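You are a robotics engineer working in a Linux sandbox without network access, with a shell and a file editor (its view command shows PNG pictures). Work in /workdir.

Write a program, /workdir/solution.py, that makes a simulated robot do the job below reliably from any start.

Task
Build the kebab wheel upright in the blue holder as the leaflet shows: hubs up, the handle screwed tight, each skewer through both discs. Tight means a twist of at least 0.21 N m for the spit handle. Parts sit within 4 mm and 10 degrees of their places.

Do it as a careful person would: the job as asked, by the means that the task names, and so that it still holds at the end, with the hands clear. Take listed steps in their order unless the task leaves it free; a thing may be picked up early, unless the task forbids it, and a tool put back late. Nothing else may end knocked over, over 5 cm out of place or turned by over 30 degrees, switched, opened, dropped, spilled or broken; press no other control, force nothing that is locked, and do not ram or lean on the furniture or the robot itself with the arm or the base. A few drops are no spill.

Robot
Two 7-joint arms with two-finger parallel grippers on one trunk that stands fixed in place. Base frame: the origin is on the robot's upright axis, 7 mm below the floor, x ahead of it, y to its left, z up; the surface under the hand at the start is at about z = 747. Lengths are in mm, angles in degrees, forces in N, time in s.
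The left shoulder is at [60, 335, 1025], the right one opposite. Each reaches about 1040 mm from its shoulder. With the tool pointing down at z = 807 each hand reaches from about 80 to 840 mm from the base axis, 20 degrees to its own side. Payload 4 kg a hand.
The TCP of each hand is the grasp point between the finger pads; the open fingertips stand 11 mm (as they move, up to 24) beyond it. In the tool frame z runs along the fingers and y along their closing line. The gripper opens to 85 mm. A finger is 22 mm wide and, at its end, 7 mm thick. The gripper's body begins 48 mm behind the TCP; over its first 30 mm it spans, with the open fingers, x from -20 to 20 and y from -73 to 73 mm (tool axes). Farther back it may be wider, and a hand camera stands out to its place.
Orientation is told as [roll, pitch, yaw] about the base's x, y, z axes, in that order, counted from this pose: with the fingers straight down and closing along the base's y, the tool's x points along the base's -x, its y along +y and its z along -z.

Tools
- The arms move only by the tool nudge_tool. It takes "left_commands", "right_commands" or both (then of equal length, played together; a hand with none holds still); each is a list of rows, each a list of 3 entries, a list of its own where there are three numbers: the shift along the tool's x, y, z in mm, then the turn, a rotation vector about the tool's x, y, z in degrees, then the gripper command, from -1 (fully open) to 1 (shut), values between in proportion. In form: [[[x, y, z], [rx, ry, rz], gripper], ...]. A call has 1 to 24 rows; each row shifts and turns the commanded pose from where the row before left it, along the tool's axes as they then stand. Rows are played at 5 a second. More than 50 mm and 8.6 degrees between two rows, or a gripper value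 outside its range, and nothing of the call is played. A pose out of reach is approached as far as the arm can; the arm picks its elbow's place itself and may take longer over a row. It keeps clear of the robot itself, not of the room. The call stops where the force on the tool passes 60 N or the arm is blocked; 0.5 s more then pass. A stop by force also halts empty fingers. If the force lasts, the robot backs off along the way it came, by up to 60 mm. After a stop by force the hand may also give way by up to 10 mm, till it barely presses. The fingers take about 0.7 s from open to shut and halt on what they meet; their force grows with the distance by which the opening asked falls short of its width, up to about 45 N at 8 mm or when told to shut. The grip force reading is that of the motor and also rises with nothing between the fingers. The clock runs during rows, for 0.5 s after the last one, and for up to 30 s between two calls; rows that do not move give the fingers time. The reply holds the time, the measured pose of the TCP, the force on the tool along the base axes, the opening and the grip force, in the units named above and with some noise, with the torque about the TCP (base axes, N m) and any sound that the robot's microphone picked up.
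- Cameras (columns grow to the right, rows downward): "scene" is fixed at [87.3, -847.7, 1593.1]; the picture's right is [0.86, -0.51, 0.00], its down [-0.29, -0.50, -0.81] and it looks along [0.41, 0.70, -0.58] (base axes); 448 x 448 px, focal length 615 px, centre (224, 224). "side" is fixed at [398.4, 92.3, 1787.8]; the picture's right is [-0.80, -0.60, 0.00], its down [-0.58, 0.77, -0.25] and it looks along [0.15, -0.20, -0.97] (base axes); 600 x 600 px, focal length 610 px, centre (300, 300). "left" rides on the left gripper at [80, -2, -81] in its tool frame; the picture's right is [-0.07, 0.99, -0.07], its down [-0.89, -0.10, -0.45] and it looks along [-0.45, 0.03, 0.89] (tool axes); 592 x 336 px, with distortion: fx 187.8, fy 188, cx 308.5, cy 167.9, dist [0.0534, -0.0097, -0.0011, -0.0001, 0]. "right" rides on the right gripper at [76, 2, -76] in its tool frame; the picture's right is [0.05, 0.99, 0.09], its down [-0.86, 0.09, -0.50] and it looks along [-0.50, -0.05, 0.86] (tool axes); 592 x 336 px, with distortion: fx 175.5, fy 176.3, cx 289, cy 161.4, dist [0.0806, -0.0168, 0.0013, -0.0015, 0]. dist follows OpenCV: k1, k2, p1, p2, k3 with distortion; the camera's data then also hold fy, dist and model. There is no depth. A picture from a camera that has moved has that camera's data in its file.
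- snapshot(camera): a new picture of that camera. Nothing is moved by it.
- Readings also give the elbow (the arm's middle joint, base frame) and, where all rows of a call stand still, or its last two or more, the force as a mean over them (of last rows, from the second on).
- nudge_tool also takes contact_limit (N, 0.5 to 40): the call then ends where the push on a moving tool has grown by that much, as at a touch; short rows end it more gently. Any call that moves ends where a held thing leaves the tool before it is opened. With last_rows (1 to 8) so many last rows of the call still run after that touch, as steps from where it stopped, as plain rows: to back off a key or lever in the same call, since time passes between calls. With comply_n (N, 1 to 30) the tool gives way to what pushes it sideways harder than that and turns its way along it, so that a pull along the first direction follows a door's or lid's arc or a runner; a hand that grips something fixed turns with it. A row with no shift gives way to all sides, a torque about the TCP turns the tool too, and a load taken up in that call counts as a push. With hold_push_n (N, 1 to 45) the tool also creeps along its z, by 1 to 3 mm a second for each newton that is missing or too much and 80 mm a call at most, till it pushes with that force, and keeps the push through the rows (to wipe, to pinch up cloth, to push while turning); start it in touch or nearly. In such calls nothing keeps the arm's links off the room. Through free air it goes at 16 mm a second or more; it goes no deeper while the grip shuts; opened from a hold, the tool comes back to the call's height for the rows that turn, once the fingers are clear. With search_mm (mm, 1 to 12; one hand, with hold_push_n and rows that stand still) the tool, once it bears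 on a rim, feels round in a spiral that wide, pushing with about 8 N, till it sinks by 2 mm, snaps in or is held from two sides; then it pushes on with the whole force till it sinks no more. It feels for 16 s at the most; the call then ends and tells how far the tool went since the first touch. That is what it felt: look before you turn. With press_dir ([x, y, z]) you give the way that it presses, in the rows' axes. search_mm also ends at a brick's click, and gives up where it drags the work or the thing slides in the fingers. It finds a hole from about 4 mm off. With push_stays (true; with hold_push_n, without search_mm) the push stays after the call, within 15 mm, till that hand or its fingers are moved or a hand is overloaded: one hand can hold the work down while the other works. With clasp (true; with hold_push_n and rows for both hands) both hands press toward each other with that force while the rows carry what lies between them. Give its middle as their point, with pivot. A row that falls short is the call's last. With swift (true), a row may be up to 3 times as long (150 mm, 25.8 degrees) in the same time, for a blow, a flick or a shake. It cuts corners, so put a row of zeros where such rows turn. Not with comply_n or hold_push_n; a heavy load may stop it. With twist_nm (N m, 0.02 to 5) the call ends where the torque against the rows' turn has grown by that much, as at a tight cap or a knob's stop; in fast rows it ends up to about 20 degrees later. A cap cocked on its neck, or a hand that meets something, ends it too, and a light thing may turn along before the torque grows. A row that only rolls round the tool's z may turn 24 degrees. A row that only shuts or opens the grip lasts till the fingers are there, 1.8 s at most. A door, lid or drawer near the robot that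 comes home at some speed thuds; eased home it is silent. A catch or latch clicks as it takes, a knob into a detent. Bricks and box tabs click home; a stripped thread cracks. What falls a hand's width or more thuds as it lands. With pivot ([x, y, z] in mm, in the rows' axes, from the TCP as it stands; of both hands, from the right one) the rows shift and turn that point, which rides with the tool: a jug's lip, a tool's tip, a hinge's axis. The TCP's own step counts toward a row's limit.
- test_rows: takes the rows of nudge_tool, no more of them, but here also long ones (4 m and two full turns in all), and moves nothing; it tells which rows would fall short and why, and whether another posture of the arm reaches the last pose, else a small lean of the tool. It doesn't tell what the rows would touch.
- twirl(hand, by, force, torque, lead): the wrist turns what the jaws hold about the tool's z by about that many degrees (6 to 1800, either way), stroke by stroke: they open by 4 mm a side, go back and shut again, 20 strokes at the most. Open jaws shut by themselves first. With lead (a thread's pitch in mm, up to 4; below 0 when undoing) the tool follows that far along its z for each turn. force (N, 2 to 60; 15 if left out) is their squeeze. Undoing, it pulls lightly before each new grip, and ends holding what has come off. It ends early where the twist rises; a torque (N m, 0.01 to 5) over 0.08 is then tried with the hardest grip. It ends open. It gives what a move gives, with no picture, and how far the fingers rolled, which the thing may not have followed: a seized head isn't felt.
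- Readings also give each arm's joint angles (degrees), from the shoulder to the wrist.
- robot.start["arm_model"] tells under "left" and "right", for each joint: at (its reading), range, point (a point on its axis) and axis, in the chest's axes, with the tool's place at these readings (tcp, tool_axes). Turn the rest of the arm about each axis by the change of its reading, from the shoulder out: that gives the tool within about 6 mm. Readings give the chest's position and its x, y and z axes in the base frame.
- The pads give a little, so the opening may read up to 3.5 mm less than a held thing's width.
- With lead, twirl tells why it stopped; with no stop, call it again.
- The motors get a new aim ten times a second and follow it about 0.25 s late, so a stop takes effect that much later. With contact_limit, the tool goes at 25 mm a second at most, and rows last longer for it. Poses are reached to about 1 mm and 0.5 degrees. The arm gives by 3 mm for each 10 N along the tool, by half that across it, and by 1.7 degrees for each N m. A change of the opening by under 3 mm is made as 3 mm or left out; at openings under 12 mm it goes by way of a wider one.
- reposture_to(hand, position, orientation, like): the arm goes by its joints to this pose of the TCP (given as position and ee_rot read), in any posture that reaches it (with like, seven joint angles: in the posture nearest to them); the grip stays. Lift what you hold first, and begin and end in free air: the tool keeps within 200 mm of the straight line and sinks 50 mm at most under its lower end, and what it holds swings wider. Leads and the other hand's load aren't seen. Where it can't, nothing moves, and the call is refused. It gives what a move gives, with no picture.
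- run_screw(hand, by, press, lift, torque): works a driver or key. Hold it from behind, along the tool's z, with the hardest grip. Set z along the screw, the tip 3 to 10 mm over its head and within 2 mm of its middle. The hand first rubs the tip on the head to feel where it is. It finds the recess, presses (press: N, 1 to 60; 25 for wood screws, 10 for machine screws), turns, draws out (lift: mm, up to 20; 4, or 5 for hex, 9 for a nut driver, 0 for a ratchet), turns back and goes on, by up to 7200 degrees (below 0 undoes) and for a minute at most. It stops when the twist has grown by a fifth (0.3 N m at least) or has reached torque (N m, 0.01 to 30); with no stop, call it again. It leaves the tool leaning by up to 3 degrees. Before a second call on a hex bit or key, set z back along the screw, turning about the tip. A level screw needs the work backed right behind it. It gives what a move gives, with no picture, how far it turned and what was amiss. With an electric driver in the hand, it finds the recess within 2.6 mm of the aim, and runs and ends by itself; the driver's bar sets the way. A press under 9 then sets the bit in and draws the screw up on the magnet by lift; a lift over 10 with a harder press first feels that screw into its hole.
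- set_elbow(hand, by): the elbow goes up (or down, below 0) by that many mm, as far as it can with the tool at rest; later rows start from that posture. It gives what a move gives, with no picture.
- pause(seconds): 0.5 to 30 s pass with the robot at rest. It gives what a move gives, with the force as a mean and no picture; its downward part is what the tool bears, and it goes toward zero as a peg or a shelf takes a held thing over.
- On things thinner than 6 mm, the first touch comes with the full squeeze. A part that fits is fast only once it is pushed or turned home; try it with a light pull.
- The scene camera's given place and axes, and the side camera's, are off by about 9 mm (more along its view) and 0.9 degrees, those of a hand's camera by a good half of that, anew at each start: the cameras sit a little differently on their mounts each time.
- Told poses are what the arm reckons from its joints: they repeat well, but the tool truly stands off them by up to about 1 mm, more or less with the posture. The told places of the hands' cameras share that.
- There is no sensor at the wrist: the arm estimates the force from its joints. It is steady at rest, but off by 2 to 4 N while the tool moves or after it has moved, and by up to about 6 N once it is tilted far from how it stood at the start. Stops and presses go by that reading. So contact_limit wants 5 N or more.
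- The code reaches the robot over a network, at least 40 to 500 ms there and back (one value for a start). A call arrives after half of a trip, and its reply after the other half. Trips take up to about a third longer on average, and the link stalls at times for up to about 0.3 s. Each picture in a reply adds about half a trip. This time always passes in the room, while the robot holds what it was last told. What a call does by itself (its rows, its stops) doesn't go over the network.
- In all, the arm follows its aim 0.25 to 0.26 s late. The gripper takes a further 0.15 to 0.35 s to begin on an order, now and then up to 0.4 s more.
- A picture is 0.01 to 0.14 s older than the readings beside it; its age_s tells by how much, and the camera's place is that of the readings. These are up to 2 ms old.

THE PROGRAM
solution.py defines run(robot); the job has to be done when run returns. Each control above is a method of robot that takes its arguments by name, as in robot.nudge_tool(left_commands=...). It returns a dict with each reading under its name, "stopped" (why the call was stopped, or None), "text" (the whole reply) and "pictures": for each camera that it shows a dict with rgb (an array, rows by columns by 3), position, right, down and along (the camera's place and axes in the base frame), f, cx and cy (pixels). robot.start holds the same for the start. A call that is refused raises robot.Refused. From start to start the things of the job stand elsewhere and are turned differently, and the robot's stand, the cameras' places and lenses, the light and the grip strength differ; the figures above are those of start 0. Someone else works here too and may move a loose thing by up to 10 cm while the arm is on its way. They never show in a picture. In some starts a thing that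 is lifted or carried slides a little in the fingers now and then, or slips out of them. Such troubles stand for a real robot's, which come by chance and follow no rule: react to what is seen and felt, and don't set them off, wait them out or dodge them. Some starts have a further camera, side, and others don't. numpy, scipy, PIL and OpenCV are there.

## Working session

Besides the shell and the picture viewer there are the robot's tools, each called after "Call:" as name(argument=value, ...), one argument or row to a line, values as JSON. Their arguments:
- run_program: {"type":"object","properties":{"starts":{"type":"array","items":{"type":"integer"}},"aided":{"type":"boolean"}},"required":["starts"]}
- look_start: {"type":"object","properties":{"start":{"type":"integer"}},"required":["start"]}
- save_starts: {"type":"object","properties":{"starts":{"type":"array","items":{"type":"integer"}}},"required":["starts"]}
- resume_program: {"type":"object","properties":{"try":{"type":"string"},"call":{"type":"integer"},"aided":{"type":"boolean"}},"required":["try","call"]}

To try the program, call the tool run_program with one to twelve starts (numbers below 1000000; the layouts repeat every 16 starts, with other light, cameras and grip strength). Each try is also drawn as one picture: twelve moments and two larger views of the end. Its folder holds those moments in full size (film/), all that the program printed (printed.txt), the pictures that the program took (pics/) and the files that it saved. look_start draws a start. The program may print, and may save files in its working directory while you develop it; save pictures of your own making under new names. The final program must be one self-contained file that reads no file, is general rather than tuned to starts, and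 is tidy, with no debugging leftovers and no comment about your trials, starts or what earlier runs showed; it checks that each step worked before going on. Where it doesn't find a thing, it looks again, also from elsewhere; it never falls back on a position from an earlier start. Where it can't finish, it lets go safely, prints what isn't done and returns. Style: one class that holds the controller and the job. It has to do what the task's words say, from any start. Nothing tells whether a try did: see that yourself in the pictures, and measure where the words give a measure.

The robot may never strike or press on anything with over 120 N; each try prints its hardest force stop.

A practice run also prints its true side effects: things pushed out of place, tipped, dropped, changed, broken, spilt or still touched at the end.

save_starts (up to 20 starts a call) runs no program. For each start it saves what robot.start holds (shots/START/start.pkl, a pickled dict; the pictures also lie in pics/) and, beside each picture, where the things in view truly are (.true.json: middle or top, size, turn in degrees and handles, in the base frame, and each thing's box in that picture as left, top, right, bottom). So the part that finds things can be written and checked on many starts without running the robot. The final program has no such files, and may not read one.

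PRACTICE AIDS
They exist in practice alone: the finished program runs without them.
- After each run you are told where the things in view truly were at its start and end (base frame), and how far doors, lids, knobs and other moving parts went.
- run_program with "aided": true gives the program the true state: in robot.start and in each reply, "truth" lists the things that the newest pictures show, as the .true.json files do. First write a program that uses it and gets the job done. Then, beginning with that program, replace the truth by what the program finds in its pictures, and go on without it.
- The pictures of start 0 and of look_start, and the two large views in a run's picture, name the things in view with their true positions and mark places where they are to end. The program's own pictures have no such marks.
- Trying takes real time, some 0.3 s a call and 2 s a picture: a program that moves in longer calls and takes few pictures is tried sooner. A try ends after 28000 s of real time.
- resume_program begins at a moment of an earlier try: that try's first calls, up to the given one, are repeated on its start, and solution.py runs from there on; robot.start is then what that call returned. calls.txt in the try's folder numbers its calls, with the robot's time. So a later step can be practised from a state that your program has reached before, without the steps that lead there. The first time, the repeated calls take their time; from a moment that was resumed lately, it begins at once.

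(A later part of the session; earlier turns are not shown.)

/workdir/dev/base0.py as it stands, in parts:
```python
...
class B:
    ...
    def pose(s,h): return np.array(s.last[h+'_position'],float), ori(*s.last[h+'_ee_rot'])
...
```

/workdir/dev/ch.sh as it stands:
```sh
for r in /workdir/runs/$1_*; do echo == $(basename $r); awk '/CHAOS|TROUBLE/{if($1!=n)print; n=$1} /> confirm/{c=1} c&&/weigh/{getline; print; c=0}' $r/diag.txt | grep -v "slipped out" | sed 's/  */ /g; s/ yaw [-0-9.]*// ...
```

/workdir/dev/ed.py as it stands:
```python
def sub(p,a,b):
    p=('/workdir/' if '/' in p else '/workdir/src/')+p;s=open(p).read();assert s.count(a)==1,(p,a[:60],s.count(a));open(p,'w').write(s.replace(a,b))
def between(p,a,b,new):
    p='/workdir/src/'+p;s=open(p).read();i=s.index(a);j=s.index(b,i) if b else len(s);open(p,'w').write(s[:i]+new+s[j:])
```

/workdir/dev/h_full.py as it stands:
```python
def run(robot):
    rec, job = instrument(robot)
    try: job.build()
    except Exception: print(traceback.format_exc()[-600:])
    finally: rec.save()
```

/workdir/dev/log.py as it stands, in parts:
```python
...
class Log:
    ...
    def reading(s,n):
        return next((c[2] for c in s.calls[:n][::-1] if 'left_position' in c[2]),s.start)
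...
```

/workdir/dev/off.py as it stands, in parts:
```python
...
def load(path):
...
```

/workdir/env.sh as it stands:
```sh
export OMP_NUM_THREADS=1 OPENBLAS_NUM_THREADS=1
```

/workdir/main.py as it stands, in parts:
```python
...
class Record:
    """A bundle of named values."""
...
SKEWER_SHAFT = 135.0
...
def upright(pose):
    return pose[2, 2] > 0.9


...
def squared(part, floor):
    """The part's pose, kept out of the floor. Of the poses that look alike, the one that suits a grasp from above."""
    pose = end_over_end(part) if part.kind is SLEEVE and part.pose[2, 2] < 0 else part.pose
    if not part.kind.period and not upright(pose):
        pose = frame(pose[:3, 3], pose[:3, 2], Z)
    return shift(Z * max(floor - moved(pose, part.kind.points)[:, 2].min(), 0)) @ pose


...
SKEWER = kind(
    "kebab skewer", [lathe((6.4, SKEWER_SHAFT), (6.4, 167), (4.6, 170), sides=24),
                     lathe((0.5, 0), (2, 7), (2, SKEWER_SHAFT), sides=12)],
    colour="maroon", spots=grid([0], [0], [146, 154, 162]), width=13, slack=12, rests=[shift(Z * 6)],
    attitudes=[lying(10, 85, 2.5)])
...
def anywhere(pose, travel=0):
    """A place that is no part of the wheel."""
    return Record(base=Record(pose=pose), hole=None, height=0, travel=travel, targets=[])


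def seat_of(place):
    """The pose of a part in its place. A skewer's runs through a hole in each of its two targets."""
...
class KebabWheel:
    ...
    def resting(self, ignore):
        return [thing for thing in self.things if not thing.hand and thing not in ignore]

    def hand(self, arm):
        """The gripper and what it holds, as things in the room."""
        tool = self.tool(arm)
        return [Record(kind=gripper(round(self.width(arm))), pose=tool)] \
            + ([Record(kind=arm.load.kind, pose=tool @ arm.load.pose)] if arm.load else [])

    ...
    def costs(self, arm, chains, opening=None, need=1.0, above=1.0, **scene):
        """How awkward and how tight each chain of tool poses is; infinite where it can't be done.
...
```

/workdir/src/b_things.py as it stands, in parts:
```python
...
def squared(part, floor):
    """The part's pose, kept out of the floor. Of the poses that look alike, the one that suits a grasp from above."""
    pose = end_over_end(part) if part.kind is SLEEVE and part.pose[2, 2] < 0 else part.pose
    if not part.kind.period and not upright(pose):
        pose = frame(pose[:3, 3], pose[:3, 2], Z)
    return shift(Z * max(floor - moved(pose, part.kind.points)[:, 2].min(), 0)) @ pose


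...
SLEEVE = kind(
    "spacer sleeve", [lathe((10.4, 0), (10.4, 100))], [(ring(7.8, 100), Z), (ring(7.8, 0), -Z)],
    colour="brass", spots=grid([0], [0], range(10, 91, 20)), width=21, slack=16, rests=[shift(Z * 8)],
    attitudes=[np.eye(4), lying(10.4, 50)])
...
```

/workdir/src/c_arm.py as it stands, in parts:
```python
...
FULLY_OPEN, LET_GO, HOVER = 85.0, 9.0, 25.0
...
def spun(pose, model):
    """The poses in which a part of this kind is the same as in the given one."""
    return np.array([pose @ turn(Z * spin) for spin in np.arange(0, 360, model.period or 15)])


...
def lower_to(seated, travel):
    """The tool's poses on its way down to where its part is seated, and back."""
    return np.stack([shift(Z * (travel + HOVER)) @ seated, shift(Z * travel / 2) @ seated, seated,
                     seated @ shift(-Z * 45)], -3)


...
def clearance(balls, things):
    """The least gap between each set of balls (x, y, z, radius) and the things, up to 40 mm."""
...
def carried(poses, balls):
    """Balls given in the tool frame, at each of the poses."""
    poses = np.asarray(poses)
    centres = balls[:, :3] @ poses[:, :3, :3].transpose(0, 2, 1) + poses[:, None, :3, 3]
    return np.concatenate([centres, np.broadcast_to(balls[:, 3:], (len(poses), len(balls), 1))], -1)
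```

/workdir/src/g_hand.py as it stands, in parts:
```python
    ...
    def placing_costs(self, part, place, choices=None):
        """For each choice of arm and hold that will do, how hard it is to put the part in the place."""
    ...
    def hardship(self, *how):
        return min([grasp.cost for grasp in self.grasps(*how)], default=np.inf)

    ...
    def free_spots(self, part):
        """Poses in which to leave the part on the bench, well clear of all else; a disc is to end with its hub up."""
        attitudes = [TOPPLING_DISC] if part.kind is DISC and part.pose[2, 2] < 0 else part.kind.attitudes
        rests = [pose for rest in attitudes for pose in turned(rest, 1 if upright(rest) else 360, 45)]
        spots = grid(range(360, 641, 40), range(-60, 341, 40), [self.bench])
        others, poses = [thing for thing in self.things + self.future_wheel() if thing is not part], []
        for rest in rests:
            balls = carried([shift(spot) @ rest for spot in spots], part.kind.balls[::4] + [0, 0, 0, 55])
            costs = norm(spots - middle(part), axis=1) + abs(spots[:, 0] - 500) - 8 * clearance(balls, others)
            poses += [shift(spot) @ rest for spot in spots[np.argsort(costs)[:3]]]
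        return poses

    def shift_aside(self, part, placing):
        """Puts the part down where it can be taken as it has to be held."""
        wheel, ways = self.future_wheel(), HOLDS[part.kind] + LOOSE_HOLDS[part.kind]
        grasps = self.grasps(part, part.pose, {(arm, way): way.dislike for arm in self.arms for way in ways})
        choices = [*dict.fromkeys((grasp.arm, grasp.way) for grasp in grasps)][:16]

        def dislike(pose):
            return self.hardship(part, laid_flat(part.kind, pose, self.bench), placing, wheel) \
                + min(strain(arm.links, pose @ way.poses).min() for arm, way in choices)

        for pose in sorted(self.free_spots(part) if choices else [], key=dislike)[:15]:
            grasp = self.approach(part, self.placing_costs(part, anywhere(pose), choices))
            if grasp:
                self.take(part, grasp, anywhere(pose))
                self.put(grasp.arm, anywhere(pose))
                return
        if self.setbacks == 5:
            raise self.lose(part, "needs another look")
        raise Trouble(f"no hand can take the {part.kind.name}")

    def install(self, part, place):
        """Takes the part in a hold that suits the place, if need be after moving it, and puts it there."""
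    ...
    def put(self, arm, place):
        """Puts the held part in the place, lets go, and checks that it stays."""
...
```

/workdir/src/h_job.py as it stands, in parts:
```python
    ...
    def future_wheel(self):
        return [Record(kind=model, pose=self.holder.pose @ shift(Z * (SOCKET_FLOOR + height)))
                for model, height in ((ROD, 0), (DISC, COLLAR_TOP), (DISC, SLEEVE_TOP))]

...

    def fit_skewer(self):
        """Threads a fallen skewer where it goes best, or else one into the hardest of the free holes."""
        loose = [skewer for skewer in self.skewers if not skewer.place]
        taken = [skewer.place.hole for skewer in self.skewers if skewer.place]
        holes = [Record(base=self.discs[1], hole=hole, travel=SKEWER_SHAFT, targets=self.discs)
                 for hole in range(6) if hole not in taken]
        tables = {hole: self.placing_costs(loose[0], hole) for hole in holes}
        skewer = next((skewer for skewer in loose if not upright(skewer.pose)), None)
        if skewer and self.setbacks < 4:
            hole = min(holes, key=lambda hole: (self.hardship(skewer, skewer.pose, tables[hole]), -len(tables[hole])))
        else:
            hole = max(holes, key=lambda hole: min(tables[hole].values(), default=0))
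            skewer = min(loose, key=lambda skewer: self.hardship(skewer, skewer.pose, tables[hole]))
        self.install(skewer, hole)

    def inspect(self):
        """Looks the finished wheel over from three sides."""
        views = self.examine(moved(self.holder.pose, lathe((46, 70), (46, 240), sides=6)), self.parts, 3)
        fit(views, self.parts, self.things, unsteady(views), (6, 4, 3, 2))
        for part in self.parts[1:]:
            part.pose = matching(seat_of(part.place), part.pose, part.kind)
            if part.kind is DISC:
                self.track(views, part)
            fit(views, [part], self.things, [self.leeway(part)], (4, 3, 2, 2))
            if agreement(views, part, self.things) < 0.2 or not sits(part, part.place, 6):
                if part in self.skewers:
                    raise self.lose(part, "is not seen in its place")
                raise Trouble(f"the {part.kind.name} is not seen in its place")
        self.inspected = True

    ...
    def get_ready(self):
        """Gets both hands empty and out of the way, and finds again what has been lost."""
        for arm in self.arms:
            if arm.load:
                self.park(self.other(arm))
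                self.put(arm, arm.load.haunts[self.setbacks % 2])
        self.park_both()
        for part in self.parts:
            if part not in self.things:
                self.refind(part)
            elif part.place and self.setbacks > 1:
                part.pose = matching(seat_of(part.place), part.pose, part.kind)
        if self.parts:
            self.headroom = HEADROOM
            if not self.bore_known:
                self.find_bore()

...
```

Call:
resume_program(
  try="025_start7",
  call=546,
  aided=true,
)

```text
start 7: the program ran to its end; ended at 1704 s after 62 calls; force stops 0; side effects: none; picture: runs/032_start7/film.png
truly, at the start (base frame, mm): spit rod middle [739.0, -39.0, 768.0], turned 4.0 degrees; skewer disc middle [501.0, 184.0, 753.0], turned -124.0 degrees; skewer disc middle [711.0, 283.0, 753.0], turned 69.0 degrees; spacer sleeve middle [732.0, 132.0, 801.0], turned -86.0 degrees; kebab skewer middle [563.0, -94.0, 834.0], turned -86.0 degrees; kebab skewer middle [613.0, -90.0, 834.0], turned -86.0 degrees; kebab skewer middle [567.0, -139.0, 834.0], turned -86.0 degrees; kebab skewer middle [617.0, -135.0, 834.0], turned -86.0 degrees; kebab skewer middle [570.0, -186.0, 834.0], turned -86.0 degrees; kebab skewer middle [620.0, -182.0, 834.0], turned -86.0 degrees; spit handle middle [641.0, 144.0, 757.0], turned -32.0 degrees; gas valve middle [562.0, -375.0, 775.0], turned -87.0 degrees; gas valve middle [656.0, -295.0, 775.0], turned -93.0 degrees; gas valve middle [605.0, -430.0, 775.0], turned -132.0 degrees
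truly, at the end (base frame, mm): skewer disc middle [592.0, 58.0, 821.0], turned -88.0 degrees; skewer disc middle [592.0, 58.0, 940.0], turned 33.0 degrees; spacer sleeve middle [593.0, 57.0, 880.0], turned -97.0 degrees; kebab skewer middle [632.0, 81.0, 882.0], turned -120.0 degrees; kebab skewer middle [592.0, 103.0, 882.0], turned -89.0 degrees; kebab skewer middle [551.0, 79.0, 882.0], turned -122.0 degrees; kebab skewer middle [617.0, -135.0, 834.0], turned -86.0 degrees; kebab skewer middle [633.0, 37.0, 882.0], turned -60.0 degrees; kebab skewer middle [594.0, 12.0, 882.0], turned -105.0 degrees; spit handle middle [592.0, 58.0, 972.0], turned 119.0 degrees; gas valve middle [562.0, -375.0, 775.0], turned -87.0 degrees; gas valve middle [605.0, -430.0, 775.0], turned -132.0 degrees; gas valve middle [656.0, -295.0, 775.0], turned -93.0 degrees; gas valve middle [700.0, -386.0, 775.0], turned -73.0 degrees; igniter cell middle [763.0, -312.0, 773.0], turned -86.0 degrees; igniter module middle [802.0, -373.0, 780.0], turned -76.0 degrees
The wheel is built; its handle took 0.42 N m.
real s 205 cpu 36 MB 202
```

```bash
cd /workdir; grep -v "^       *[0-9.]* disc" runs/030_start2/diag.txt | grep -v "sight $" | sed 's/  */ /g; s/ yaw [-0-9.]*//; s/tyaw.*//' | cut -c1-150 | head -95
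```

```text
 1 912 > refind kebab skewer
 21 956 weigh 
 0.62 skewer [113.1 139.1 4.7] tilt 88.2 ERR [-1. 0.9 1.3] ttilt 88 
 0.18 skewer [ 39.6 -235.2 5.9] tilt 87.5 ERR [ 42.4 6.6 -83.6] ttilt 1 
 0.12 skewer [ 8.2 -190.2 102.2] tilt 163.9 ERR [ 9.1 4.5 12.8] ttilt 1 
 21 956 > confirm kebab skewer
 22 990 watch left [ 63. 178. 96.] az -173 tilt 13 cam -174 w 85.0 F [0.5, 0.2, 1.4]
 26 1003 watch right [137. -50. 169.] az -116 tilt 61 cam -37 w 85.0 F [-3.0, -3.0, 1.2]
 29 1011 weigh 
 0.49 skewer [113.2 140.8 3.4] tilt 88.7 ERR [-1. 2.6 -0.1] ttilt 88 
 29 1011 > fit_skewer
 29 1011 > install kebab skewer
 29 1011 approach
 29 1011 > shift_aside kebab skewer
 32 1028 approach 8.4 left [ 70. 101. 83.] az 141 tilt 10 cam 57 w 24.7 F [-1.1, 1.0, 0.4] phi 90
 33 1028 measure 0.5 skewer [111.3 139.1 5.4] tilt 89.6 ERR [-2.8 0.8 2. ] ttilt 88 
 38 1038 take 12.5 41.4
 38 1038 > put
 40 1045 > insert
 0.35 skewer* [-160.9 160.1 36.2] tilt 88.8 ERR [-0. 0.8 3.8] ttilt 86 
 0.39 skewer* [-161.1 158. 14.8] tilt 86.8 ERR [-0.3 0.8 1.3] ttilt 85 
 0.43 skewer* [-160.8 159.6 17.4] tilt 87.0 ERR [-0.9 1.4 -0. ] ttilt 86 
 0.40 skewer* [-161.3 159.4 1.2] tilt 87.0 ERR [-0.5 1.2 -2.2] ttilt 88 
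 56 1061 lower -10.11 left [-105. 160. 29.] az 114 tilt 6 cam 180 w 12.2 F [1.7, 0.0, 2.3]
 0.46 skewer [-159.6 160.1 1.1] tilt 87.2 ERR [ 1.3 0.8 -2.3] ttilt 88 
 63 1079 approach
 63 1079 > shift_aside kebab skewer
 65 1087 approach 5.6 left [-98. 157. 82.] az -176 tilt 3 cam 180 w 24.7 F [0.8, 0.9, 1.6] phi 90
 66 1087 measure 0.47 skewer [-159.3 160.4 0.7] tilt 87.2 ERR [ 1.6 1.1 -2.7] ttilt 88 
 71 1097 take 12.5 41.4
 71 1097 > put
 72 1099 > insert
 0.50 skewer* [-160.8 158.2 36.4] tilt 88.4 ERR [ 1.1 -0. -1. ] ttilt 88 
 0.25 skewer* [-160.6 161.2 16.6] tilt 87.6 ERR [ 2.3 2. -0.9] ttilt 87 
 0.52 skewer* [-147.4 166.8 -8. ] tilt 65.3 ERR [ 14.5 9.6 -26.5] ttilt 87 
 0.56 skewer* [-161.1 160.6 16.2] tilt 86.1 ERR [ 2.8 10.4 -32.2] ttilt 109 
 0.57 skewer* [-160.5 159.5 16.1] tilt 86.8 ERR [ 2.4 11.3 -33.3] ttilt 111 
 0.53 skewer* [-160.1 159.2 3.6] tilt 87.1 ERR [ 1.8 11. -33.9] ttilt 111 
 96 1128 lower -7.53 left [-91. 154. 32.] az -29 tilt 25 cam -171 w 12.5 F [-0.1, 0.5, 1.9]
 0.51 skewer [-172.1 149.4 3. ] tilt 85.2 ERR [-0.2 -1.8 -0.5] ttilt 88 
 104 1147 approach 10.03 left [-96. 161. 86.] az 17 tilt 5 cam -172 w 25.1 F [1.4, 0.8, 2.5] phi 80
 105 1147 measure 0.37 skewer [-171.1 149. 2.2] tilt 85.8 ERR [ 0.8 -2.2 -1.2] ttilt 88 
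 110 1157 take 11.8 41.9
 110 1157 > put
 113 1172 watch right [-170. 41. 294.] az -154 tilt 33 cam -155 w 85.0 F [-1.6, -3.0, 0.5]
 113 1172 > insert
 0.64 skewer* [-36.5 30.3 299.2] tilt 4.1 ERR [-0.7 1.1 0.8] ttilt 4 
 0.65 skewer* [-38.9 27.6 282.3] tilt 1.1 ERR [-0. 0.4 0.9] ttilt 1 
 122 1189 ! nudge_tool ['stopped in row 24 (left hand): the force on the tool changed by as much as was asked']
 122 1189 TROUBLE in lower the kebab skewer slipped out of the fingers
 122 1189 TROUBLE in insert the kebab skewer slipped out of the fingers
 122 1189 TROUBLE in put the kebab skewer slipped out of the fingers
 122 1189 TROUBLE in install the kebab skewer slipped out of the fingers
 122 1189 TROUBLE in fit_skewer the kebab skewer slipped out of the fingers
 126 1204 > refind kebab skewer
 146 1248 weigh 
 0.32 skewer [-39.2 27.1 131.1] tilt 3.7 ERR [ 0.7 -3.1 -7.4] ttilt 7 
 0.23 skewer [59.3 61.9 5.9] tilt 87.5 ERR [ 99.2 31.7 -132.6] ttilt 7 
 0.19 skewer [-32.3 12. 267.7] tilt 169.7 ERR [ 7.6 -18.2 129.3] ttilt 7 
 146 1248 > confirm kebab skewer
 147 1282 watch left [-68. 102. 257.] az 175 tilt 20 cam -142 w 85.0 F [0.8, 2.7, 1.5]
 150 1292 watch right [-71. -54. 245.] az -65 tilt 40 cam 20 w 85.0 F [-1.7, -1.5, 3.5]
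 152 1298 weigh 
 0.54 skewer [-38.7 29.4 139.7] tilt 7.0 ERR [ 1.2 -0.8 1.2] ttilt 7 
 0.03 skewer [-37.6 91.6 5.9] tilt 87.5 ERR [ 2.3 61.4 -132.6] ttilt 7 
 0.00 skewer [24.7 49.8 5.9] tilt 87.5 ERR [ 64.5 19.5 -132.6] ttilt 7 
 152 1298 > fit_skewer
 152 1298 > install kebab skewer
 155 1319 approach 8.76 left [ -25. -117. 217.] az 131 tilt 35 cam 132 w 24.7 F [-0.8, -0.2, 0.9] phi 35
 156 1319 measure 0.68 skewer [ 1.1 -149.6 90.4] tilt 1.4 ERR [-1. 0.1 1. ] ttilt 1 
 160 1329 take 12.5 42.0
 160 1329 > put
 162 1338 watch right [-163. -46. 192.] az -120 tilt 44 cam 145 w 85.0 F [-2.6, -3.0, 1.0]
 162 1338 > insert
 0.68 skewer* [-37. 28.6 300.2] tilt 1.5 ERR [-0.2 1.4 0.8] ttilt 2 
 0.67 skewer* [-40.4 25.6 281.3] tilt 1.9 ERR [-0.6 1.3 0.9] ttilt 2 
 0.66 skewer* [-41.2 23.4 279.1] tilt 2.6 ERR [-0.4 1.2 -0.4] ttilt 2 
 0.68 skewer* [-41. 24.2 279.9] tilt 1.9 ERR [-0.1 1. 0.5] ttilt 1 
 0.68 skewer* [-40.8 23.2 281.3] tilt 0.6 ERR [-0.9 1. 0.9] ttilt 1 
 184 1367 ! nudge_tool ['stopped in row 6 (left hand): the force on the tool changed by as much as was asked']
 0.67 skewer* [-41.3 23.8 273. ] tilt 2.3 ERR [-0.4 1.6 0.6] ttilt 2 
 186 1367 lower 133.79 left [-41. 33. 355.] az 90 tilt 41 cam 91 w 12.5 F [2.2, 2.8, 2.3]
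 0.65 skewer* [-41. 24. 281.] tilt 2.1 ERR [-0.2 0.8 0.6] ttilt 2 
 0.68 skewer* [-39.6 23.3 281.9] tilt 0.7 ERR [-0.7 1.1 0.4] ttilt 1 
 0.64 skewer* [-41.4 23.6 281.9] tilt 0.8 ERR [-0.5 1.3 1.4] ttilt 1 
 0.68 skewer* [-41.2 23.2 281.6] tilt 0.9 ERR [-0.4 0.9 1.2] ttilt 1 
 205 1395 ! nudge_tool ['stopped in row 7 (left hand): the force on the tool changed by as much as was asked']
 0.69 skewer* [-40. 23.5 270.7] tilt 1.7 ERR [-0.1 1.3 1.3] ttilt 2 
 207 1395 lower 131.51 left [-42. 35. 351.] az 92 tilt 45 cam 90 w 12.5 F [3.0, 2.1, 0.9]
 0.66 skewer* [-41.2 23.3 280.7] tilt 1.3 ERR [-0.3 1.1 0.3] ttilt 1 
 214 1407 ! nudge_tool ['stopped in row 7 (left hand): the force on the tool changed by as much as was asked']
 0.68 skewer* [-43.5 25.5 274. ] tilt 1.0 ERR [-0.6 2.2 1.5] ttilt 2 
 216 1407 lower 134.8 left [-44. 35. 353.] az 92 tilt 47 cam 90 w 12.5 F [1.0, 0.6, 3.2]
 0.68 skewer* [-43.9 25.7 280.4] tilt 1.6 ERR [-0.1 1.4 0.9] ttilt 2 
 0.66 skewer* [-41.8 26.1 279.7] tilt 1.4 ERR [-0.9 1.9 0.3] ttilt 2 
```

```bash
cd /workdir; grep -v "^       *[0-9.]* disc" runs/030_start2/diag.txt | grep -v "sight $" | sed 's/  */ /g; s/ yaw [-0-9.]*//; s/tyaw.*//' | cut -c1-230 | grep -v "skewer\* .*ERR\|lower 1[0-9][0-9]\|changed by as much" | tail -50; cat dev/dg.sh
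```

```text
 0.03 skewer [-37.6 91.6 5.9] tilt 87.5 ERR [ 2.3 61.4 -132.6] ttilt 7 
 0.00 skewer [24.7 49.8 5.9] tilt 87.5 ERR [ 64.5 19.5 -132.6] ttilt 7 
 152 1298 > fit_skewer
 152 1298 > install kebab skewer
 155 1319 approach 8.76 left [ -25. -117. 217.] az 131 tilt 35 cam 132 w 24.7 F [-0.8, -0.2, 0.9] phi 35
 156 1319 measure 0.68 skewer [ 1.1 -149.6 90.4] tilt 1.4 ERR [-1. 0.1 1. ] ttilt 1 
 160 1329 take 12.5 42.0
 160 1329 > put
 162 1338 watch right [-163. -46. 192.] az -120 tilt 44 cam 145 w 85.0 F [-2.6, -3.0, 1.0]
 162 1338 > insert
 292 1512 TROUBLE in insert the kebab skewer doesn't go into its place
 292 1512 TROUBLE in put the kebab skewer doesn't go into its place
 292 1512 TROUBLE in install the kebab skewer doesn't go into its place
 292 1512 TROUBLE in fit_skewer the kebab skewer doesn't go into its place
 293 1515 > put
 297 1540 watch right [ 12. -286. 203.] az -117 tilt 42 cam -146 w 85.0 F [-2.6, -2.0, 0.2]
 297 1540 > insert
 306 1554 lower 0.04 left [ -14. -143. 166.] az 161 tilt 61 cam 164 w 12.5 F [0.2, 2.1, 1.4]
 0.57 skewer [ 3. -150.1 90.2] tilt 1.9 ERR [-0.1 -0.3 0.7] ttilt 2 
 315 1579 > fit_skewer
 315 1579 > install kebab skewer
 318 1599 approach 9.2 left [ -66. -152. 219.] az 115 tilt 35 cam 118 w 24.7 F [0.6, 0.7, 1.4] phi 35
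 319 1599 measure 0.71 skewer [ -51.4 -191. 90.6] tilt 1.4 ERR [-1.5 0.7 1.1] ttilt 1 
 323 1609 take 12.9 41.9
 323 1609 > put
 326 1624 watch right [-163. -14. 271.] az -120 tilt 51 cam 156 w 85.0 F [-2.1, -1.9, 0.2]
 326 1624 > insert
 437 1778 TROUBLE in insert the kebab skewer doesn't go into its place
 437 1778 TROUBLE in put the kebab skewer doesn't go into its place
 437 1778 TROUBLE in install the kebab skewer doesn't go into its place
 437 1778 TROUBLE in fit_skewer the kebab skewer doesn't go into its place
 439 1789 > put
 442 1804 watch right [ -83. -121. 273.] az -116 tilt 40 cam 166 w 85.0 F [-3.6, -2.0, 0.9]
 442 1804 > insert
 538 1940 ! nudge_tool ['left hand out of reach, approached as far as the arm can: row 1 (row 1: joint 4, 6 at its end (1 is at the shoulder); short by 6.0 mm and 2.0 degrees)']
 538 1940 TROUBLE in insert the left hand fell short of its way
 538 1940 TROUBLE in put the left hand fell short of its way
 540 1951 > put
 540 1951 TROUBLE in put the left hand has no free way
 540 1951 > put
 540 1951 TROUBLE in put the left hand has no free way
 540 1951 > put
 540 1951 TROUBLE in put the left hand has no free way
 540 1951 > put
 540 1951 TROUBLE in put the left hand has no free way
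 540 1951 > put
 540 1951 TROUBLE in put the left hand has no free way
 540 1951 > stand_back
 542 1955 ! nudge_tool ['heard: thud']
 543 1956 ! nudge_tool ['left hand out of reach, approached as far as the arm can: row 2 (row 2: joint 4, 6 at its end (1 is at the shoulder); short by 6.0 mm and 0.0 degrees)']
#!/bin/bash
# dg.sh run from to : compact diag lines between calls
awk -v a=$2 -v b=$3 '{ if ($1 ~ /^[0-9]+$/) n=$1; if (n>=a && n<=b) print }' /workdir/runs/$1/diag.txt | grep -v '! nudge.*force on the tool changed' | sed 's/  */ /g; s/ F \[.*\]//' | awk '/ sight $/{printf "%s",$1;next} {print}' | cut -c1-${4:-140}
```

```bash
cd /workdir; dev/dg.sh 030_start2 425 547 130 | grep -v " disc " | sed 's/ yaw [-0-9.]*//; s/tyaw.*//' | head -60; . ./env.sh; python3 - <<'E'
exec(open('/workdir/dev/log.py').read())
L=Log('030_start2')
for n in (442,480,520,538,540): print(n,L.reading(n)['left_joint angles'],L.reading(n)['left_position'])
E
```

```text
427 0.75 skewer* [-39. 26.3 279.7] tilt 1.9 ERR [-0.1 0.1 0.3] ttilt 2 
431 0.76 skewer* [-39.9 25. 281.3] tilt 0.7 ERR [-0. 0.7 0.8] ttilt 1 
436 0.77 skewer* [-41.3 24.2 274. ] tilt 1.4 ERR [-0.4 -0. 0.5] ttilt 1 
 436 1774 lower 135.58 left [-41. 30. 359.] az 90 tilt 17 cam 89 w 12.9
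 437 1778 TROUBLE in insert the kebab skewer doesn't go into its place
 437 1778 TROUBLE in put the kebab skewer doesn't go into its place
 437 1778 TROUBLE in install the kebab skewer doesn't go into its place
 437 1778 TROUBLE in fit_skewer the kebab skewer doesn't go into its place
 439 1789 > put
 442 1804 watch right [ -83. -121. 273.] az -116 tilt 40 cam 166 w 85.0
 442 1804 > insert
444 0.58 skewer* [-39.3 25.4 299.2] tilt 0.8 ERR [-0.4 0.2 1.8] ttilt 1 
448 0.57 skewer* [-38.4 24.7 281.3] tilt 0.2 ERR [-0.6 0.4 0.9] ttilt 0 
452 0.58 skewer* [-39.6 26.5 280.7] tilt 1.6 ERR [0.3 0.2 0.3] ttilt 2 
456 0.58 skewer* [-39.4 26.5 280.4] tilt 1.1 ERR [-0.5 0.3 -0.1] ttilt 1 
462 0.57 skewer* [-38.7 26.8 272.5] tilt 1.8 ERR [0.2 0.5 0.1] ttilt 2 
 462 1828 lower 133.86 left [-41. 32. 358.] az 120 tilt 16 cam 122 w 12.9
465 0.59 skewer* [-39.3 26. 281. ] tilt 2.0 ERR [-0.4 -0.2 0.6] ttilt 2 
469 0.58 skewer* [-38.9 25.9 280.4] tilt 0.8 ERR [-0.1 -0.3 -0.1] ttilt 1 
473 0.59 skewer* [-40.5 27.6 279.3] tilt 1.2 ERR [-0.7 0.3 -0.2] ttilt 1 
477 0.57 skewer* [-40.9 26. 270.4] tilt 2.4 ERR [-0. -0.3 -0.1] ttilt 2 
 477 1850 lower 132.11 left [-44. 31. 356.] az 123 tilt 13 cam 122 w 12.9
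480 0.57 skewer* [-40.6 26.4 280.2] tilt 2.2 ERR [-0.7 0.1 0.7] ttilt 2 
484 0.55 skewer* [-38.5 26.7 279.9] tilt 1.4 ERR [ 0.4 -0.6 0.4] ttilt 2 
487 0.58 skewer* [-39.1 28.6 282.6] tilt 1.1 ERR [-0.2 0.4 1.2] ttilt 1 
492 0.59 skewer* [-39.7 27.2 273.1] tilt 1.6 ERR [-0.9 -0.1 0.7] ttilt 2 
 492 1870 lower 134.77 left [-42. 31. 359.] az 123 tilt 11 cam 122 w 12.9
495 0.56 skewer* [-38.7 27.2 280.3] tilt 1.3 ERR [ 0.1 -0. -0.1] ttilt 2 
499 0.57 skewer* [-40.4 25.2 280.4] tilt 1.1 ERR [-0.5 -0. -0. ] ttilt 1 
505 0.58 skewer* [-39.5 24.6 273.9] tilt 1.8 ERR [-0.6 0.3 0.4] ttilt 2 
 505 1889 lower 135.61 left [-41. 28. 359.] az 122 tilt 11 cam 122 w 12.9
508 0.58 skewer* [-39.9 24.7 279.8] tilt 1.7 ERR [0. 0.5 0.4] ttilt 2 
512 0.59 skewer* [-40.7 24.7 280.4] tilt 0.7 ERR [ 0.2 0.5 -0.1] ttilt 1 
516 0.56 skewer* [-42. 24.8 280. ] tilt 1.2 ERR [-0.1 -0.5 -0.5] ttilt 1 
520 0.60 skewer* [-40.9 26.8 281.8] tilt 1.0 ERR [-0.1 -0.4 0.3] ttilt 1 
526 0.60 skewer* [-40.7 25.7 274.1] tilt 2.0 ERR [0.2 0.5 0.7] ttilt 2 
 526 1918 lower 135.59 left [-42. 29. 359.] az 122 tilt 9 cam 122 w 12.9
529 0.60 skewer* [-41.5 26. 280.1] tilt 2.1 ERR [-0.7 -0.2 0.7] ttilt 2 
533 0.59 skewer* [-41.1 26. 280.7] tilt 1.7 ERR [-0.3 -0.3 1.3] ttilt 2 
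537 0.60 skewer* [-42.8 25.7 278.8] tilt 2.1 ERR [ 0.1 -0.6 0.3] ttilt 2 
 538 1940 ! nudge_tool ['left hand out of reach, approached as far as the arm can: row 1 (row 1: joint 4, 6 at its end (1 is at th
 538 1940 TROUBLE in insert the left hand fell short of its way
 538 1940 TROUBLE in put the left hand fell short of its way
 540 1951 > put
 540 1951 TROUBLE in put the left hand has no free way
 540 1951 > put
 540 1951 TROUBLE in put the left hand has no free way
 540 1951 > put
 540 1951 TROUBLE in put the left hand has no free way
 540 1951 > put
 540 1951 TROUBLE in put the left hand has no free way
 540 1951 > put
 540 1951 TROUBLE in put the left hand has no free way
 540 1951 > stand_back
 542 1955 ! nudge_tool ['heard: thud']
 543 1956 ! nudge_tool ['left hand out of reach, approached as far as the arm can: row 2 (row 2: joint 4, 6 at its end (1 is at th
442 [36.1, 45.6, 46.7, 30.2, -45.8, 99.4, -137.8] [639.9, 10.2, 1128.2]
480 [37.3, 47.1, 48.1, 30.2, -44.5, 100.2, -138.0] [637.4, 11.7, 1110.0]
520 [29.5, 54.6, 44.2, 7.6, -46.7, 112.3, -147.7] [639.2, 10.0, 1111.8]
538 [29.7, 56.8, 88.3, 2.8, -90.8, 116.3, -150.1] [636.4, 9.4, 1108.8]
540 [30.3, 56.8, 88.5, 3.8, -90.4, 116.3, -149.4] [636.2, 9.5, 1108.8]
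```

```bash
cd /workdir; . ./env.sh; cat > /tmp/e.py <<'E'
exec(open('/workdir/dev/ed.py').read())
between('h_job.py','    def fit_skewer(self):','    def inspect(self):','''    def fit_skewer(self):
        """Threads a stray skewer where it goes best, or else one into the hardest of the free holes."""
        loose = [skewer for skewer in self.skewers if not skewer.place]
        taken = [skewer.place.hole for skewer in self.skewers if skewer.place]
        holes = [Record(base=self.discs[1], hole=hole, travel=SKEWER_SHAFT, targets=self.discs)
                 for hole in range(6) if hole not in taken]
        tables = {hole: self.placing_costs(loose[0], hole) for hole in holes}
        strays = [skewer for skewer in loose if skewer.haunts or not upright(skewer.pose)]
        if strays and self.setbacks < 4:
            skewer = strays[0]
            hole = min(holes, key=lambda hole: (self.hardship(skewer, skewer.pose, tables[hole]), -len(tables[hole])))
        else:
            hole = max(holes, key=lambda hole: (clearance(carried([seat_of(hole)], SKEWER.balls), strays)[0] > 3,
                                                min(tables[hole].values(), default=0)))
            skewer = min(loose, key=lambda skewer: self.hardship(skewer, skewer.pose, tables[hole]))
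        self.install(skewer, hole)

''')
sub('h_job.py','''                self.put(arm, arm.load.haunts[self.setbacks % 2])''','''                self.put(arm, arm.load.haunts[self.setbacks % 2] if self.setbacks < 5 else self.resting_place(arm))''')
sub('g_hand.py','''    def shift_aside(self, part, placing):''','''    def resting_place(self, arm):
        """The place on the bench where the hand can best leave what it holds."""
        def cost(pose):
            chains = lower_to(spun(pose, arm.load.kind) @ inv(arm.load.pose), 0)
            return self.costs(arm, chains, arm.load.width + LET_GO, above=-2).min()

        return anywhere(min(self.free_spots(self.hand(arm)[1]), key=cost))

    def shift_aside(self, part, placing):''')
sub('g_hand.py','''others, poses = [thing for thing in self.things + self.future_wheel() if thing is not part], []''','''others, poses = self.resting([part]) + self.future_wheel(), []''')
sub('g_hand.py','''                self.put(grasp.arm, anywhere(pose))
                return''','''                self.put(grasp.arm, anywhere(pose))
                part.pose = squared(part, self.bench)
                return''')
E
python3 /tmp/e.py; ./build.sh dev/h_full.py; time dev/par.sh dev/tf.py 0,1,102,3 104,5,106,7
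```

```text
The wheel is built; its handle took 0.40 N m.
0 105 sim 1062 aside 1 elbow 1 strokes 15
The wheel is built; its handle took 0.40 N m.
1 101 sim 992 aside 1 elbow 2 strokes 15
The wheel is built; its handle took 0.40 N m.
102 87 sim 1035 aside 0 elbow 1 strokes 27
The wheel is built; its handle took 0.40 N m.
3 98 sim 970 aside 0 elbow 1 strokes 15
The wheel is built; its handle took 0.40 N m.
104 111 sim 998 aside 1 elbow 3 strokes 15
The wheel is built; its handle took 0.40 N m.
5 94 sim 1023 aside 1 elbow 2 strokes 15
The wheel is built; its handle took 0.40 N m.
106 93 sim 1011 aside 1 elbow 1 strokes 15
The wheel is built; its handle took 0.40 N m.
7 93 sim 1035 aside 1 elbow 1 strokes 15
real	6m34.309s
user	12m37.653s
sys	0m1.875s
```

```bash
cd /workdir; . ./env.sh; cat > /tmp/e.py <<'E'
exec(open('/workdir/dev/ed.py').read())
sub('b_things.py','part.kind is SLEEVE and part.pose[2, 2] < 0 else','part.kind is SLEEVE and part.pose[2, 2] < -0.1 else')
E
python3 /tmp/e.py; ./build.sh dev/h_full.py
```

```text
(no output)
```

Call:
run_program(
  starts=[43,36,37,38,39,40],
)

```text
start 43: the program ran to its end; ended at 1363 s after 501 calls; force stops 0; side effects: none; picture: runs/033_start43/film.png
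truly, at the start (base frame, mm): spit rod middle [754.0, -24.0, 761.0], turned 5.0 degrees; skewer disc middle [521.0, 178.0, 746.0], turned -21.0 degrees; skewer disc middle [599.0, 362.0, 746.0], turned 9.0 degrees; spacer sleeve middle [744.0, 146.0, 795.0], turned -85.0 degrees; kebab skewer middle [579.0, -83.0, 828.0], turned -85.0 degrees; kebab skewer middle [628.0, -78.0, 828.0], turned -85.0 degrees; kebab skewer middle [583.0, -128.0, 828.0], turned -85.0 degrees; kebab skewer middle [633.0, -123.0, 828.0], turned -85.0 degrees; kebab skewer middle [587.0, -175.0, 828.0], turned -85.0 degrees; kebab skewer middle [637.0, -170.0, 828.0], turned -85.0 degrees; spit handle middle [488.0, -21.0, 751.0], turned 172.0 degrees; gas valve middle [552.0, -363.0, 769.0], turned -85.0 degrees
truly, at the end (base frame, mm): spit rod middle [605.0, 69.0, 853.0], turned 34.0 degrees; skewer disc middle [605.0, 69.0, 814.0], turned 34.0 degrees; skewer disc middle [605.0, 69.0, 933.0], turned 154.0 degrees; spacer sleeve middle [606.0, 69.0, 874.0], turned -82.0 degrees; kebab skewer middle [643.0, 94.0, 875.0], turned -120.0 degrees; kebab skewer middle [563.0, 89.0, 875.0], turned -106.0 degrees; kebab skewer middle [603.0, 114.0, 875.0], turned -105.0 degrees; kebab skewer middle [567.0, 42.0, 876.0], turned -135.0 degrees; kebab skewer middle [646.0, 50.0, 875.0], turned -60.0 degrees; kebab skewer middle [609.0, 24.0, 876.0], turned -120.0 degrees; spit handle middle [605.0, 69.0, 965.0], turned 78.0 degrees; gas valve middle [552.0, -363.0, 769.0], turned -85.0 degrees; gas valve middle [652.0, -424.0, 769.0], turned -107.0 degrees; gas valve middle [681.0, -367.0, 769.0], turned -97.0 degrees; gas valve middle [707.0, -305.0, 769.0], turned -76.0 degrees; igniter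 module middle [766.0, -359.0, 774.0], turned -76.0 degrees
The wheel is built; its handle took 0.35 N m.
real s 1617 cpu 199 MB 461

start 36: the program ran to its end; ended at 906 s after 391 calls; force stops 0; side effects: none; picture: runs/033_start36/film.png
truly, at the start (base frame, mm): spit rod middle [695.0, -135.0, 773.0], turned -1.0 degrees; skewer disc middle [382.0, 43.0, 758.0], turned -160.0 degrees; skewer disc middle [604.0, 189.0, 758.0], turned 32.0 degrees; spacer sleeve middle [704.0, 36.0, 807.0], turned -91.0 degrees; kebab skewer middle [515.0, -174.0, 840.0], turned -91.0 degrees; kebab skewer middle [565.0, -175.0, 840.0], turned -91.0 degrees; kebab skewer middle [515.0, -219.0, 840.0], turned -91.0 degrees; kebab skewer middle [565.0, -220.0, 840.0], turned -91.0 degrees; kebab skewer middle [514.0, -266.0, 840.0], turned -91.0 degrees; kebab skewer middle [564.0, -267.0, 840.0], turned -91.0 degrees; spit handle middle [557.0, 69.0, 763.0], turned -71.0 degrees; gas valve middle [466.0, -442.0, 781.0], turned -104.0 degrees; gas valve middle [580.0, -400.0, 781.0], turned -93.0 degrees; gas valve middle [493.0, -522.0, 781.0], turned -92.0 degrees; igniter cell middle [694.0, -409.0, 778.0], turned -91.0 degrees; gas valve middle [620.0, -518.0, 781.0], turned -140.0 degrees
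truly, at the end (base frame, mm): spit rod middle [558.0, -26.0, 865.0], turned 146.0 degrees; skewer disc middle [558.0, -26.0, 826.0], turned -155.0 degrees; skewer disc middle [558.0, -26.0, 945.0], turned 85.0 degrees; spacer sleeve middle [557.0, -26.0, 886.0], turned -126.0 degrees; kebab skewer middle [600.0, -7.0, 888.0], turned -120.0 degrees; kebab skewer middle [562.0, 19.0, 888.0], turned -135.0 degrees; kebab skewer middle [595.0, -53.0, 888.0], turned 45.0 degrees; kebab skewer middle [565.0, -220.0, 840.0], turned -91.0 degrees; kebab skewer middle [514.0, -266.0, 840.0], turned -91.0 degrees; kebab skewer middle [564.0, -267.0, 840.0], turned -91.0 degrees; spit handle middle [558.0, -26.0, 977.0], turned 69.0 degrees; gas valve middle [466.0, -442.0, 781.0], turned -104.0 degrees; gas valve middle [580.0, -400.0, 781.0], turned -93.0 degrees; gas valve middle [493.0, -522.0, 781.0], turned -92.0 degrees; gas valve middle [620.0, -518.0, 781.0], turned -140.0 degrees; igniter cell middle [694.0, -409.0, 778.0], turned -91.0 degrees
Setback: the left hand has no free way
Setback: the left hand has no free way
Setback: the left hand has no free way
Setback: the left hand has no free way
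Setback: the left hand has no free way
Setback: the left hand has no free way
Setback: the left hand has no free way
Setback: the left hand has no free way
Setback: the left hand has no free way
Not done: thread 3 of the skewers; check the wheel
real s 1271 cpu 187 MB 419

start 37: the program ran to its end; ended at 1287 s after 580 calls; force stops 0; side effects: none; picture: runs/033_start37/film.png
truly, at the start (base frame, mm): spit rod middle [764.0, -60.0, 769.0], turned -3.0 degrees; skewer disc middle [494.0, 138.0, 754.0], turned 164.0 degrees; skewer disc middle [783.0, 244.0, 754.0], turned 168.0 degrees; spacer sleeve middle [777.0, 111.0, 802.0], turned -93.0 degrees; kebab skewer middle [583.0, -94.0, 836.0], turned -93.0 degrees; kebab skewer middle [633.0, -96.0, 836.0], turned -93.0 degrees; kebab skewer middle [581.0, -139.0, 835.0], turned -93.0 degrees; kebab skewer middle [631.0, -141.0, 835.0], turned -93.0 degrees; kebab skewer middle [579.0, -186.0, 835.0], turned -93.0 degrees; kebab skewer middle [629.0, -188.0, 835.0], turned -93.0 degrees; spit handle middle [670.0, -23.0, 758.0], turned 157.0 degrees; gas valve middle [514.0, -330.0, 776.0], turned -111.0 degrees; gas valve middle [644.0, -309.0, 776.0], turned -121.0 degrees; gas valve middle [535.0, -461.0, 776.0], turned -103.0 degrees; gas valve middle [646.0, -423.0, 776.0], turned -71.0 degrees; igniter cell middle [756.0, -334.0, 774.0], turned -93.0 degrees
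truly, at the end (base frame, mm): spit rod middle [629.0, 53.0, 860.0], turned 27.0 degrees; skewer disc middle [629.0, 53.0, 822.0], turned -153.0 degrees; skewer disc middle [629.0, 53.0, 941.0], turned 147.0 degrees; spacer sleeve middle [628.0, 53.0, 881.0], turned -112.0 degrees; kebab skewer middle [669.0, 73.0, 883.0], turned -118.0 degrees; kebab skewer middle [591.0, 77.0, 883.0], turned -119.0 degrees; kebab skewer middle [631.0, 97.0, 883.0], turned -89.0 degrees; kebab skewer middle [627.0, 7.0, 883.0], turned -16.0 degrees; kebab skewer middle [668.0, 29.0, 883.0], turned -79.0 degrees; kebab skewer middle [587.0, 31.0, 883.0], turned -104.0 degrees; spit handle middle [629.0, 53.0, 973.0], turned 58.0 degrees; gas valve middle [514.0, -330.0, 776.0], turned -111.0 degrees; gas valve middle [535.0, -461.0, 776.0], turned -103.0 degrees; gas valve middle [646.0, -423.0, 776.0], turned -71.0 degrees; gas valve middle [644.0, -309.0, 776.0], turned -121.0 degrees; igniter cell middle [756.0, -334.0, 774.0], turned -93.0 degrees
The wheel is built; its handle took 0.36 N m.
real s 1682 cpu 205 MB 463

start 38: the program ran to its end; ended at 1475 s after 579 calls; force stops 0; side effects: none; picture: runs/033_start38/film.png
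truly, at the start (base frame, mm): spit rod middle [692.0, -202.0, 769.0], turned -4.0 degrees; skewer disc middle [436.0, -131.0, 754.0], turned 75.0 degrees; skewer disc middle [503.0, 129.0, 754.0], turned -138.0 degrees; spacer sleeve middle [709.0, -32.0, 803.0], turned -94.0 degrees; kebab skewer middle [510.0, -232.0, 836.0], turned -94.0 degrees; kebab skewer middle [560.0, -236.0, 836.0], turned -94.0 degrees; kebab skewer middle [508.0, -277.0, 836.0], turned -94.0 degrees; kebab skewer middle [557.0, -281.0, 836.0], turned -94.0 degrees; kebab skewer middle [504.0, -324.0, 836.0], turned -94.0 degrees; kebab skewer middle [554.0, -328.0, 836.0], turned -94.0 degrees; spit handle middle [602.0, -161.0, 759.0], turned -99.0 degrees; gas valve middle [457.0, -472.0, 777.0], turned -113.0 degrees; gas valve middle [582.0, -459.0, 777.0], turned -85.0 degrees; gas valve middle [543.0, -541.0, 777.0], turned -100.0 degrees; leaflet middle [878.0, -102.0, 877.0], turned -100.0 degrees
truly, at the end (base frame, mm): spit rod middle [560.0, -86.0, 861.0], turned 144.0 degrees; skewer disc middle [560.0, -86.0, 822.0], turned 84.0 degrees; skewer disc middle [560.0, -86.0, 941.0], turned -96.0 degrees; spacer sleeve middle [560.0, -87.0, 882.0], turned -86.0 degrees; kebab skewer middle [602.0, -69.0, 884.0], turned -104.0 degrees; kebab skewer middle [555.0, -133.0, 884.0], turned -7.0 degrees; kebab skewer middle [565.0, -40.0, 884.0], turned -89.0 degrees; kebab skewer middle [518.0, -104.0, 884.0], turned -119.0 degrees; kebab skewer middle [597.0, -113.0, 884.0], turned 30.0 degrees; kebab skewer middle [524.0, -60.0, 884.0], turned -179.0 degrees; spit handle middle [560.0, -86.0, 973.0], turned 29.0 degrees; gas valve middle [457.0, -472.0, 777.0], turned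 -113.0 degrees; gas valve middle [582.0, -459.0, 777.0], turned -85.0 degrees; gas valve middle [543.0, -541.0, 777.0], turned -100.0 degrees; igniter cell middle [678.0, -475.0, 774.0], turned -94.0 degrees; gas valve middle [589.0, -589.0, 777.0], turned -93.0 degrees
Setback: the spit handle slipped out of the fingers
The wheel is built; its handle took 0.32 N m.
real s 1740 cpu 243 MB 449

start 39: the program ran to its end; ended at 1615 s after 596 calls; force stops 0; side effects: none; picture: runs/033_start39/film.png
truly, at the start (base frame, mm): spit rod middle [739.0, -39.0, 768.0], turned 4.0 degrees; skewer disc middle [501.0, 184.0, 754.0], turned -124.0 degrees; skewer disc middle [711.0, 283.0, 754.0], turned 69.0 degrees; spacer sleeve middle [732.0, 132.0, 802.0], turned -86.0 degrees; kebab skewer middle [563.0, -94.0, 835.0], turned -86.0 degrees; kebab skewer middle [613.0, -90.0, 835.0], turned -86.0 degrees; kebab skewer middle [567.0, -139.0, 835.0], turned -86.0 degrees; kebab skewer middle [617.0, -135.0, 835.0], turned -86.0 degrees; kebab skewer middle [570.0, -186.0, 835.0], turned -86.0 degrees; kebab skewer middle [620.0, -182.0, 835.0], turned -86.0 degrees; spit handle middle [641.0, 144.0, 758.0], turned -32.0 degrees; gas valve middle [562.0, -375.0, 776.0], turned -87.0 degrees
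truly, at the end (base frame, mm): spit rod middle [592.0, 58.0, 860.0], turned 32.0 degrees; skewer disc middle [592.0, 57.0, 822.0], turned -88.0 degrees; skewer disc middle [592.0, 58.0, 940.0], turned 32.0 degrees; spacer sleeve middle [593.0, 58.0, 881.0], turned -128.0 degrees; kebab skewer middle [632.0, 81.0, 883.0], turned -120.0 degrees; kebab skewer middle [591.0, 103.0, 883.0], turned -90.0 degrees; kebab skewer middle [594.0, 11.0, 883.0], turned 0.0 degrees; kebab skewer middle [552.0, 33.0, 883.0], turned 15.0 degrees; kebab skewer middle [633.0, 36.0, 883.0], turned -45.0 degrees; kebab skewer middle [553.0, 80.0, 883.0], turned -135.0 degrees; spit handle middle [592.0, 58.0, 972.0], turned 71.0 degrees; gas valve middle [562.0, -375.0, 776.0], turned -87.0 degrees; gas valve middle [605.0, -430.0, 776.0], turned -132.0 degrees; gas valve middle [656.0, -295.0, 776.0], turned -93.0 degrees; gas valve middle [700.0, -386.0, 776.0], turned -73.0 degrees; igniter cell middle [763.0, -312.0, 773.0], turned -86.0 degrees
Setback: the skewer disc is no longer where it was
The wheel is built; its handle took 0.36 N m.
real s 1901 cpu 249 MB 450

start 40: the program ran to its end; ended at 1377 s after 578 calls; force stops 0; side effects: none; picture: runs/033_start40/film.png
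truly, at the start (base frame, mm): spit rod middle [697.0, -23.0, 755.0], turned 0.0 degrees; skewer disc middle [393.0, 64.0, 740.0], turned 22.0 degrees; skewer disc middle [471.0, 268.0, 740.0], turned 179.0 degrees; spacer sleeve middle [703.0, 148.0, 788.0], turned -90.0 degrees; kebab skewer middle [517.0, -64.0, 821.0], turned -90.0 degrees; kebab skewer middle [567.0, -65.0, 821.0], turned -90.0 degrees; kebab skewer middle [518.0, -109.0, 821.0], turned -90.0 degrees; kebab skewer middle [568.0, -110.0, 821.0], turned -90.0 degrees; kebab skewer middle [517.0, -156.0, 821.0], turned -90.0 degrees; kebab skewer middle [567.0, -157.0, 821.0], turned -90.0 degrees; spit handle middle [623.0, 46.0, 744.0], turned -59.0 degrees; gas valve middle [480.0, -283.0, 762.0], turned -120.0 degrees; gas valve middle [565.0, -326.0, 762.0], turned -101.0 degrees; gas valve middle [482.0, -411.0, 762.0], turned -96.0 degrees
truly, at the end (base frame, mm): spit rod middle [557.0, 84.0, 846.0], turned 148.0 degrees; skewer disc middle [558.0, 84.0, 808.0], turned 29.0 degrees; skewer disc middle [558.0, 84.0, 927.0], turned -32.0 degrees; spacer sleeve middle [558.0, 85.0, 867.0], turned -125.0 degrees; kebab skewer middle [599.0, 107.0, 869.0], turned -113.0 degrees; kebab skewer middle [559.0, 131.0, 869.0], turned -120.0 degrees; kebab skewer middle [520.0, 109.0, 869.0], turned -105.0 degrees; kebab skewer middle [517.0, 64.0, 869.0], turned -105.0 degrees; kebab skewer middle [597.0, 60.0, 869.0], turned -60.0 degrees; kebab skewer middle [555.0, 38.0, 869.0], turned -75.0 degrees; spit handle middle [558.0, 84.0, 959.0], turned 61.0 degrees; gas valve middle [482.0, -411.0, 762.0], turned -96.0 degrees; gas valve middle [480.0, -283.0, 762.0], turned -120.0 degrees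; gas valve middle [565.0, -326.0, 762.0], turned -101.0 degrees; gas valve middle [568.0, -417.0, 762.0], turned -109.0 degrees; igniter module middle [688.0, -351.0, 767.0], turned -96.0 degrees
Setback: the skewer disc slipped out of the fingers
The wheel is built; its handle took 0.37 N m.
real s 1663 cpu 241 MB 465
```

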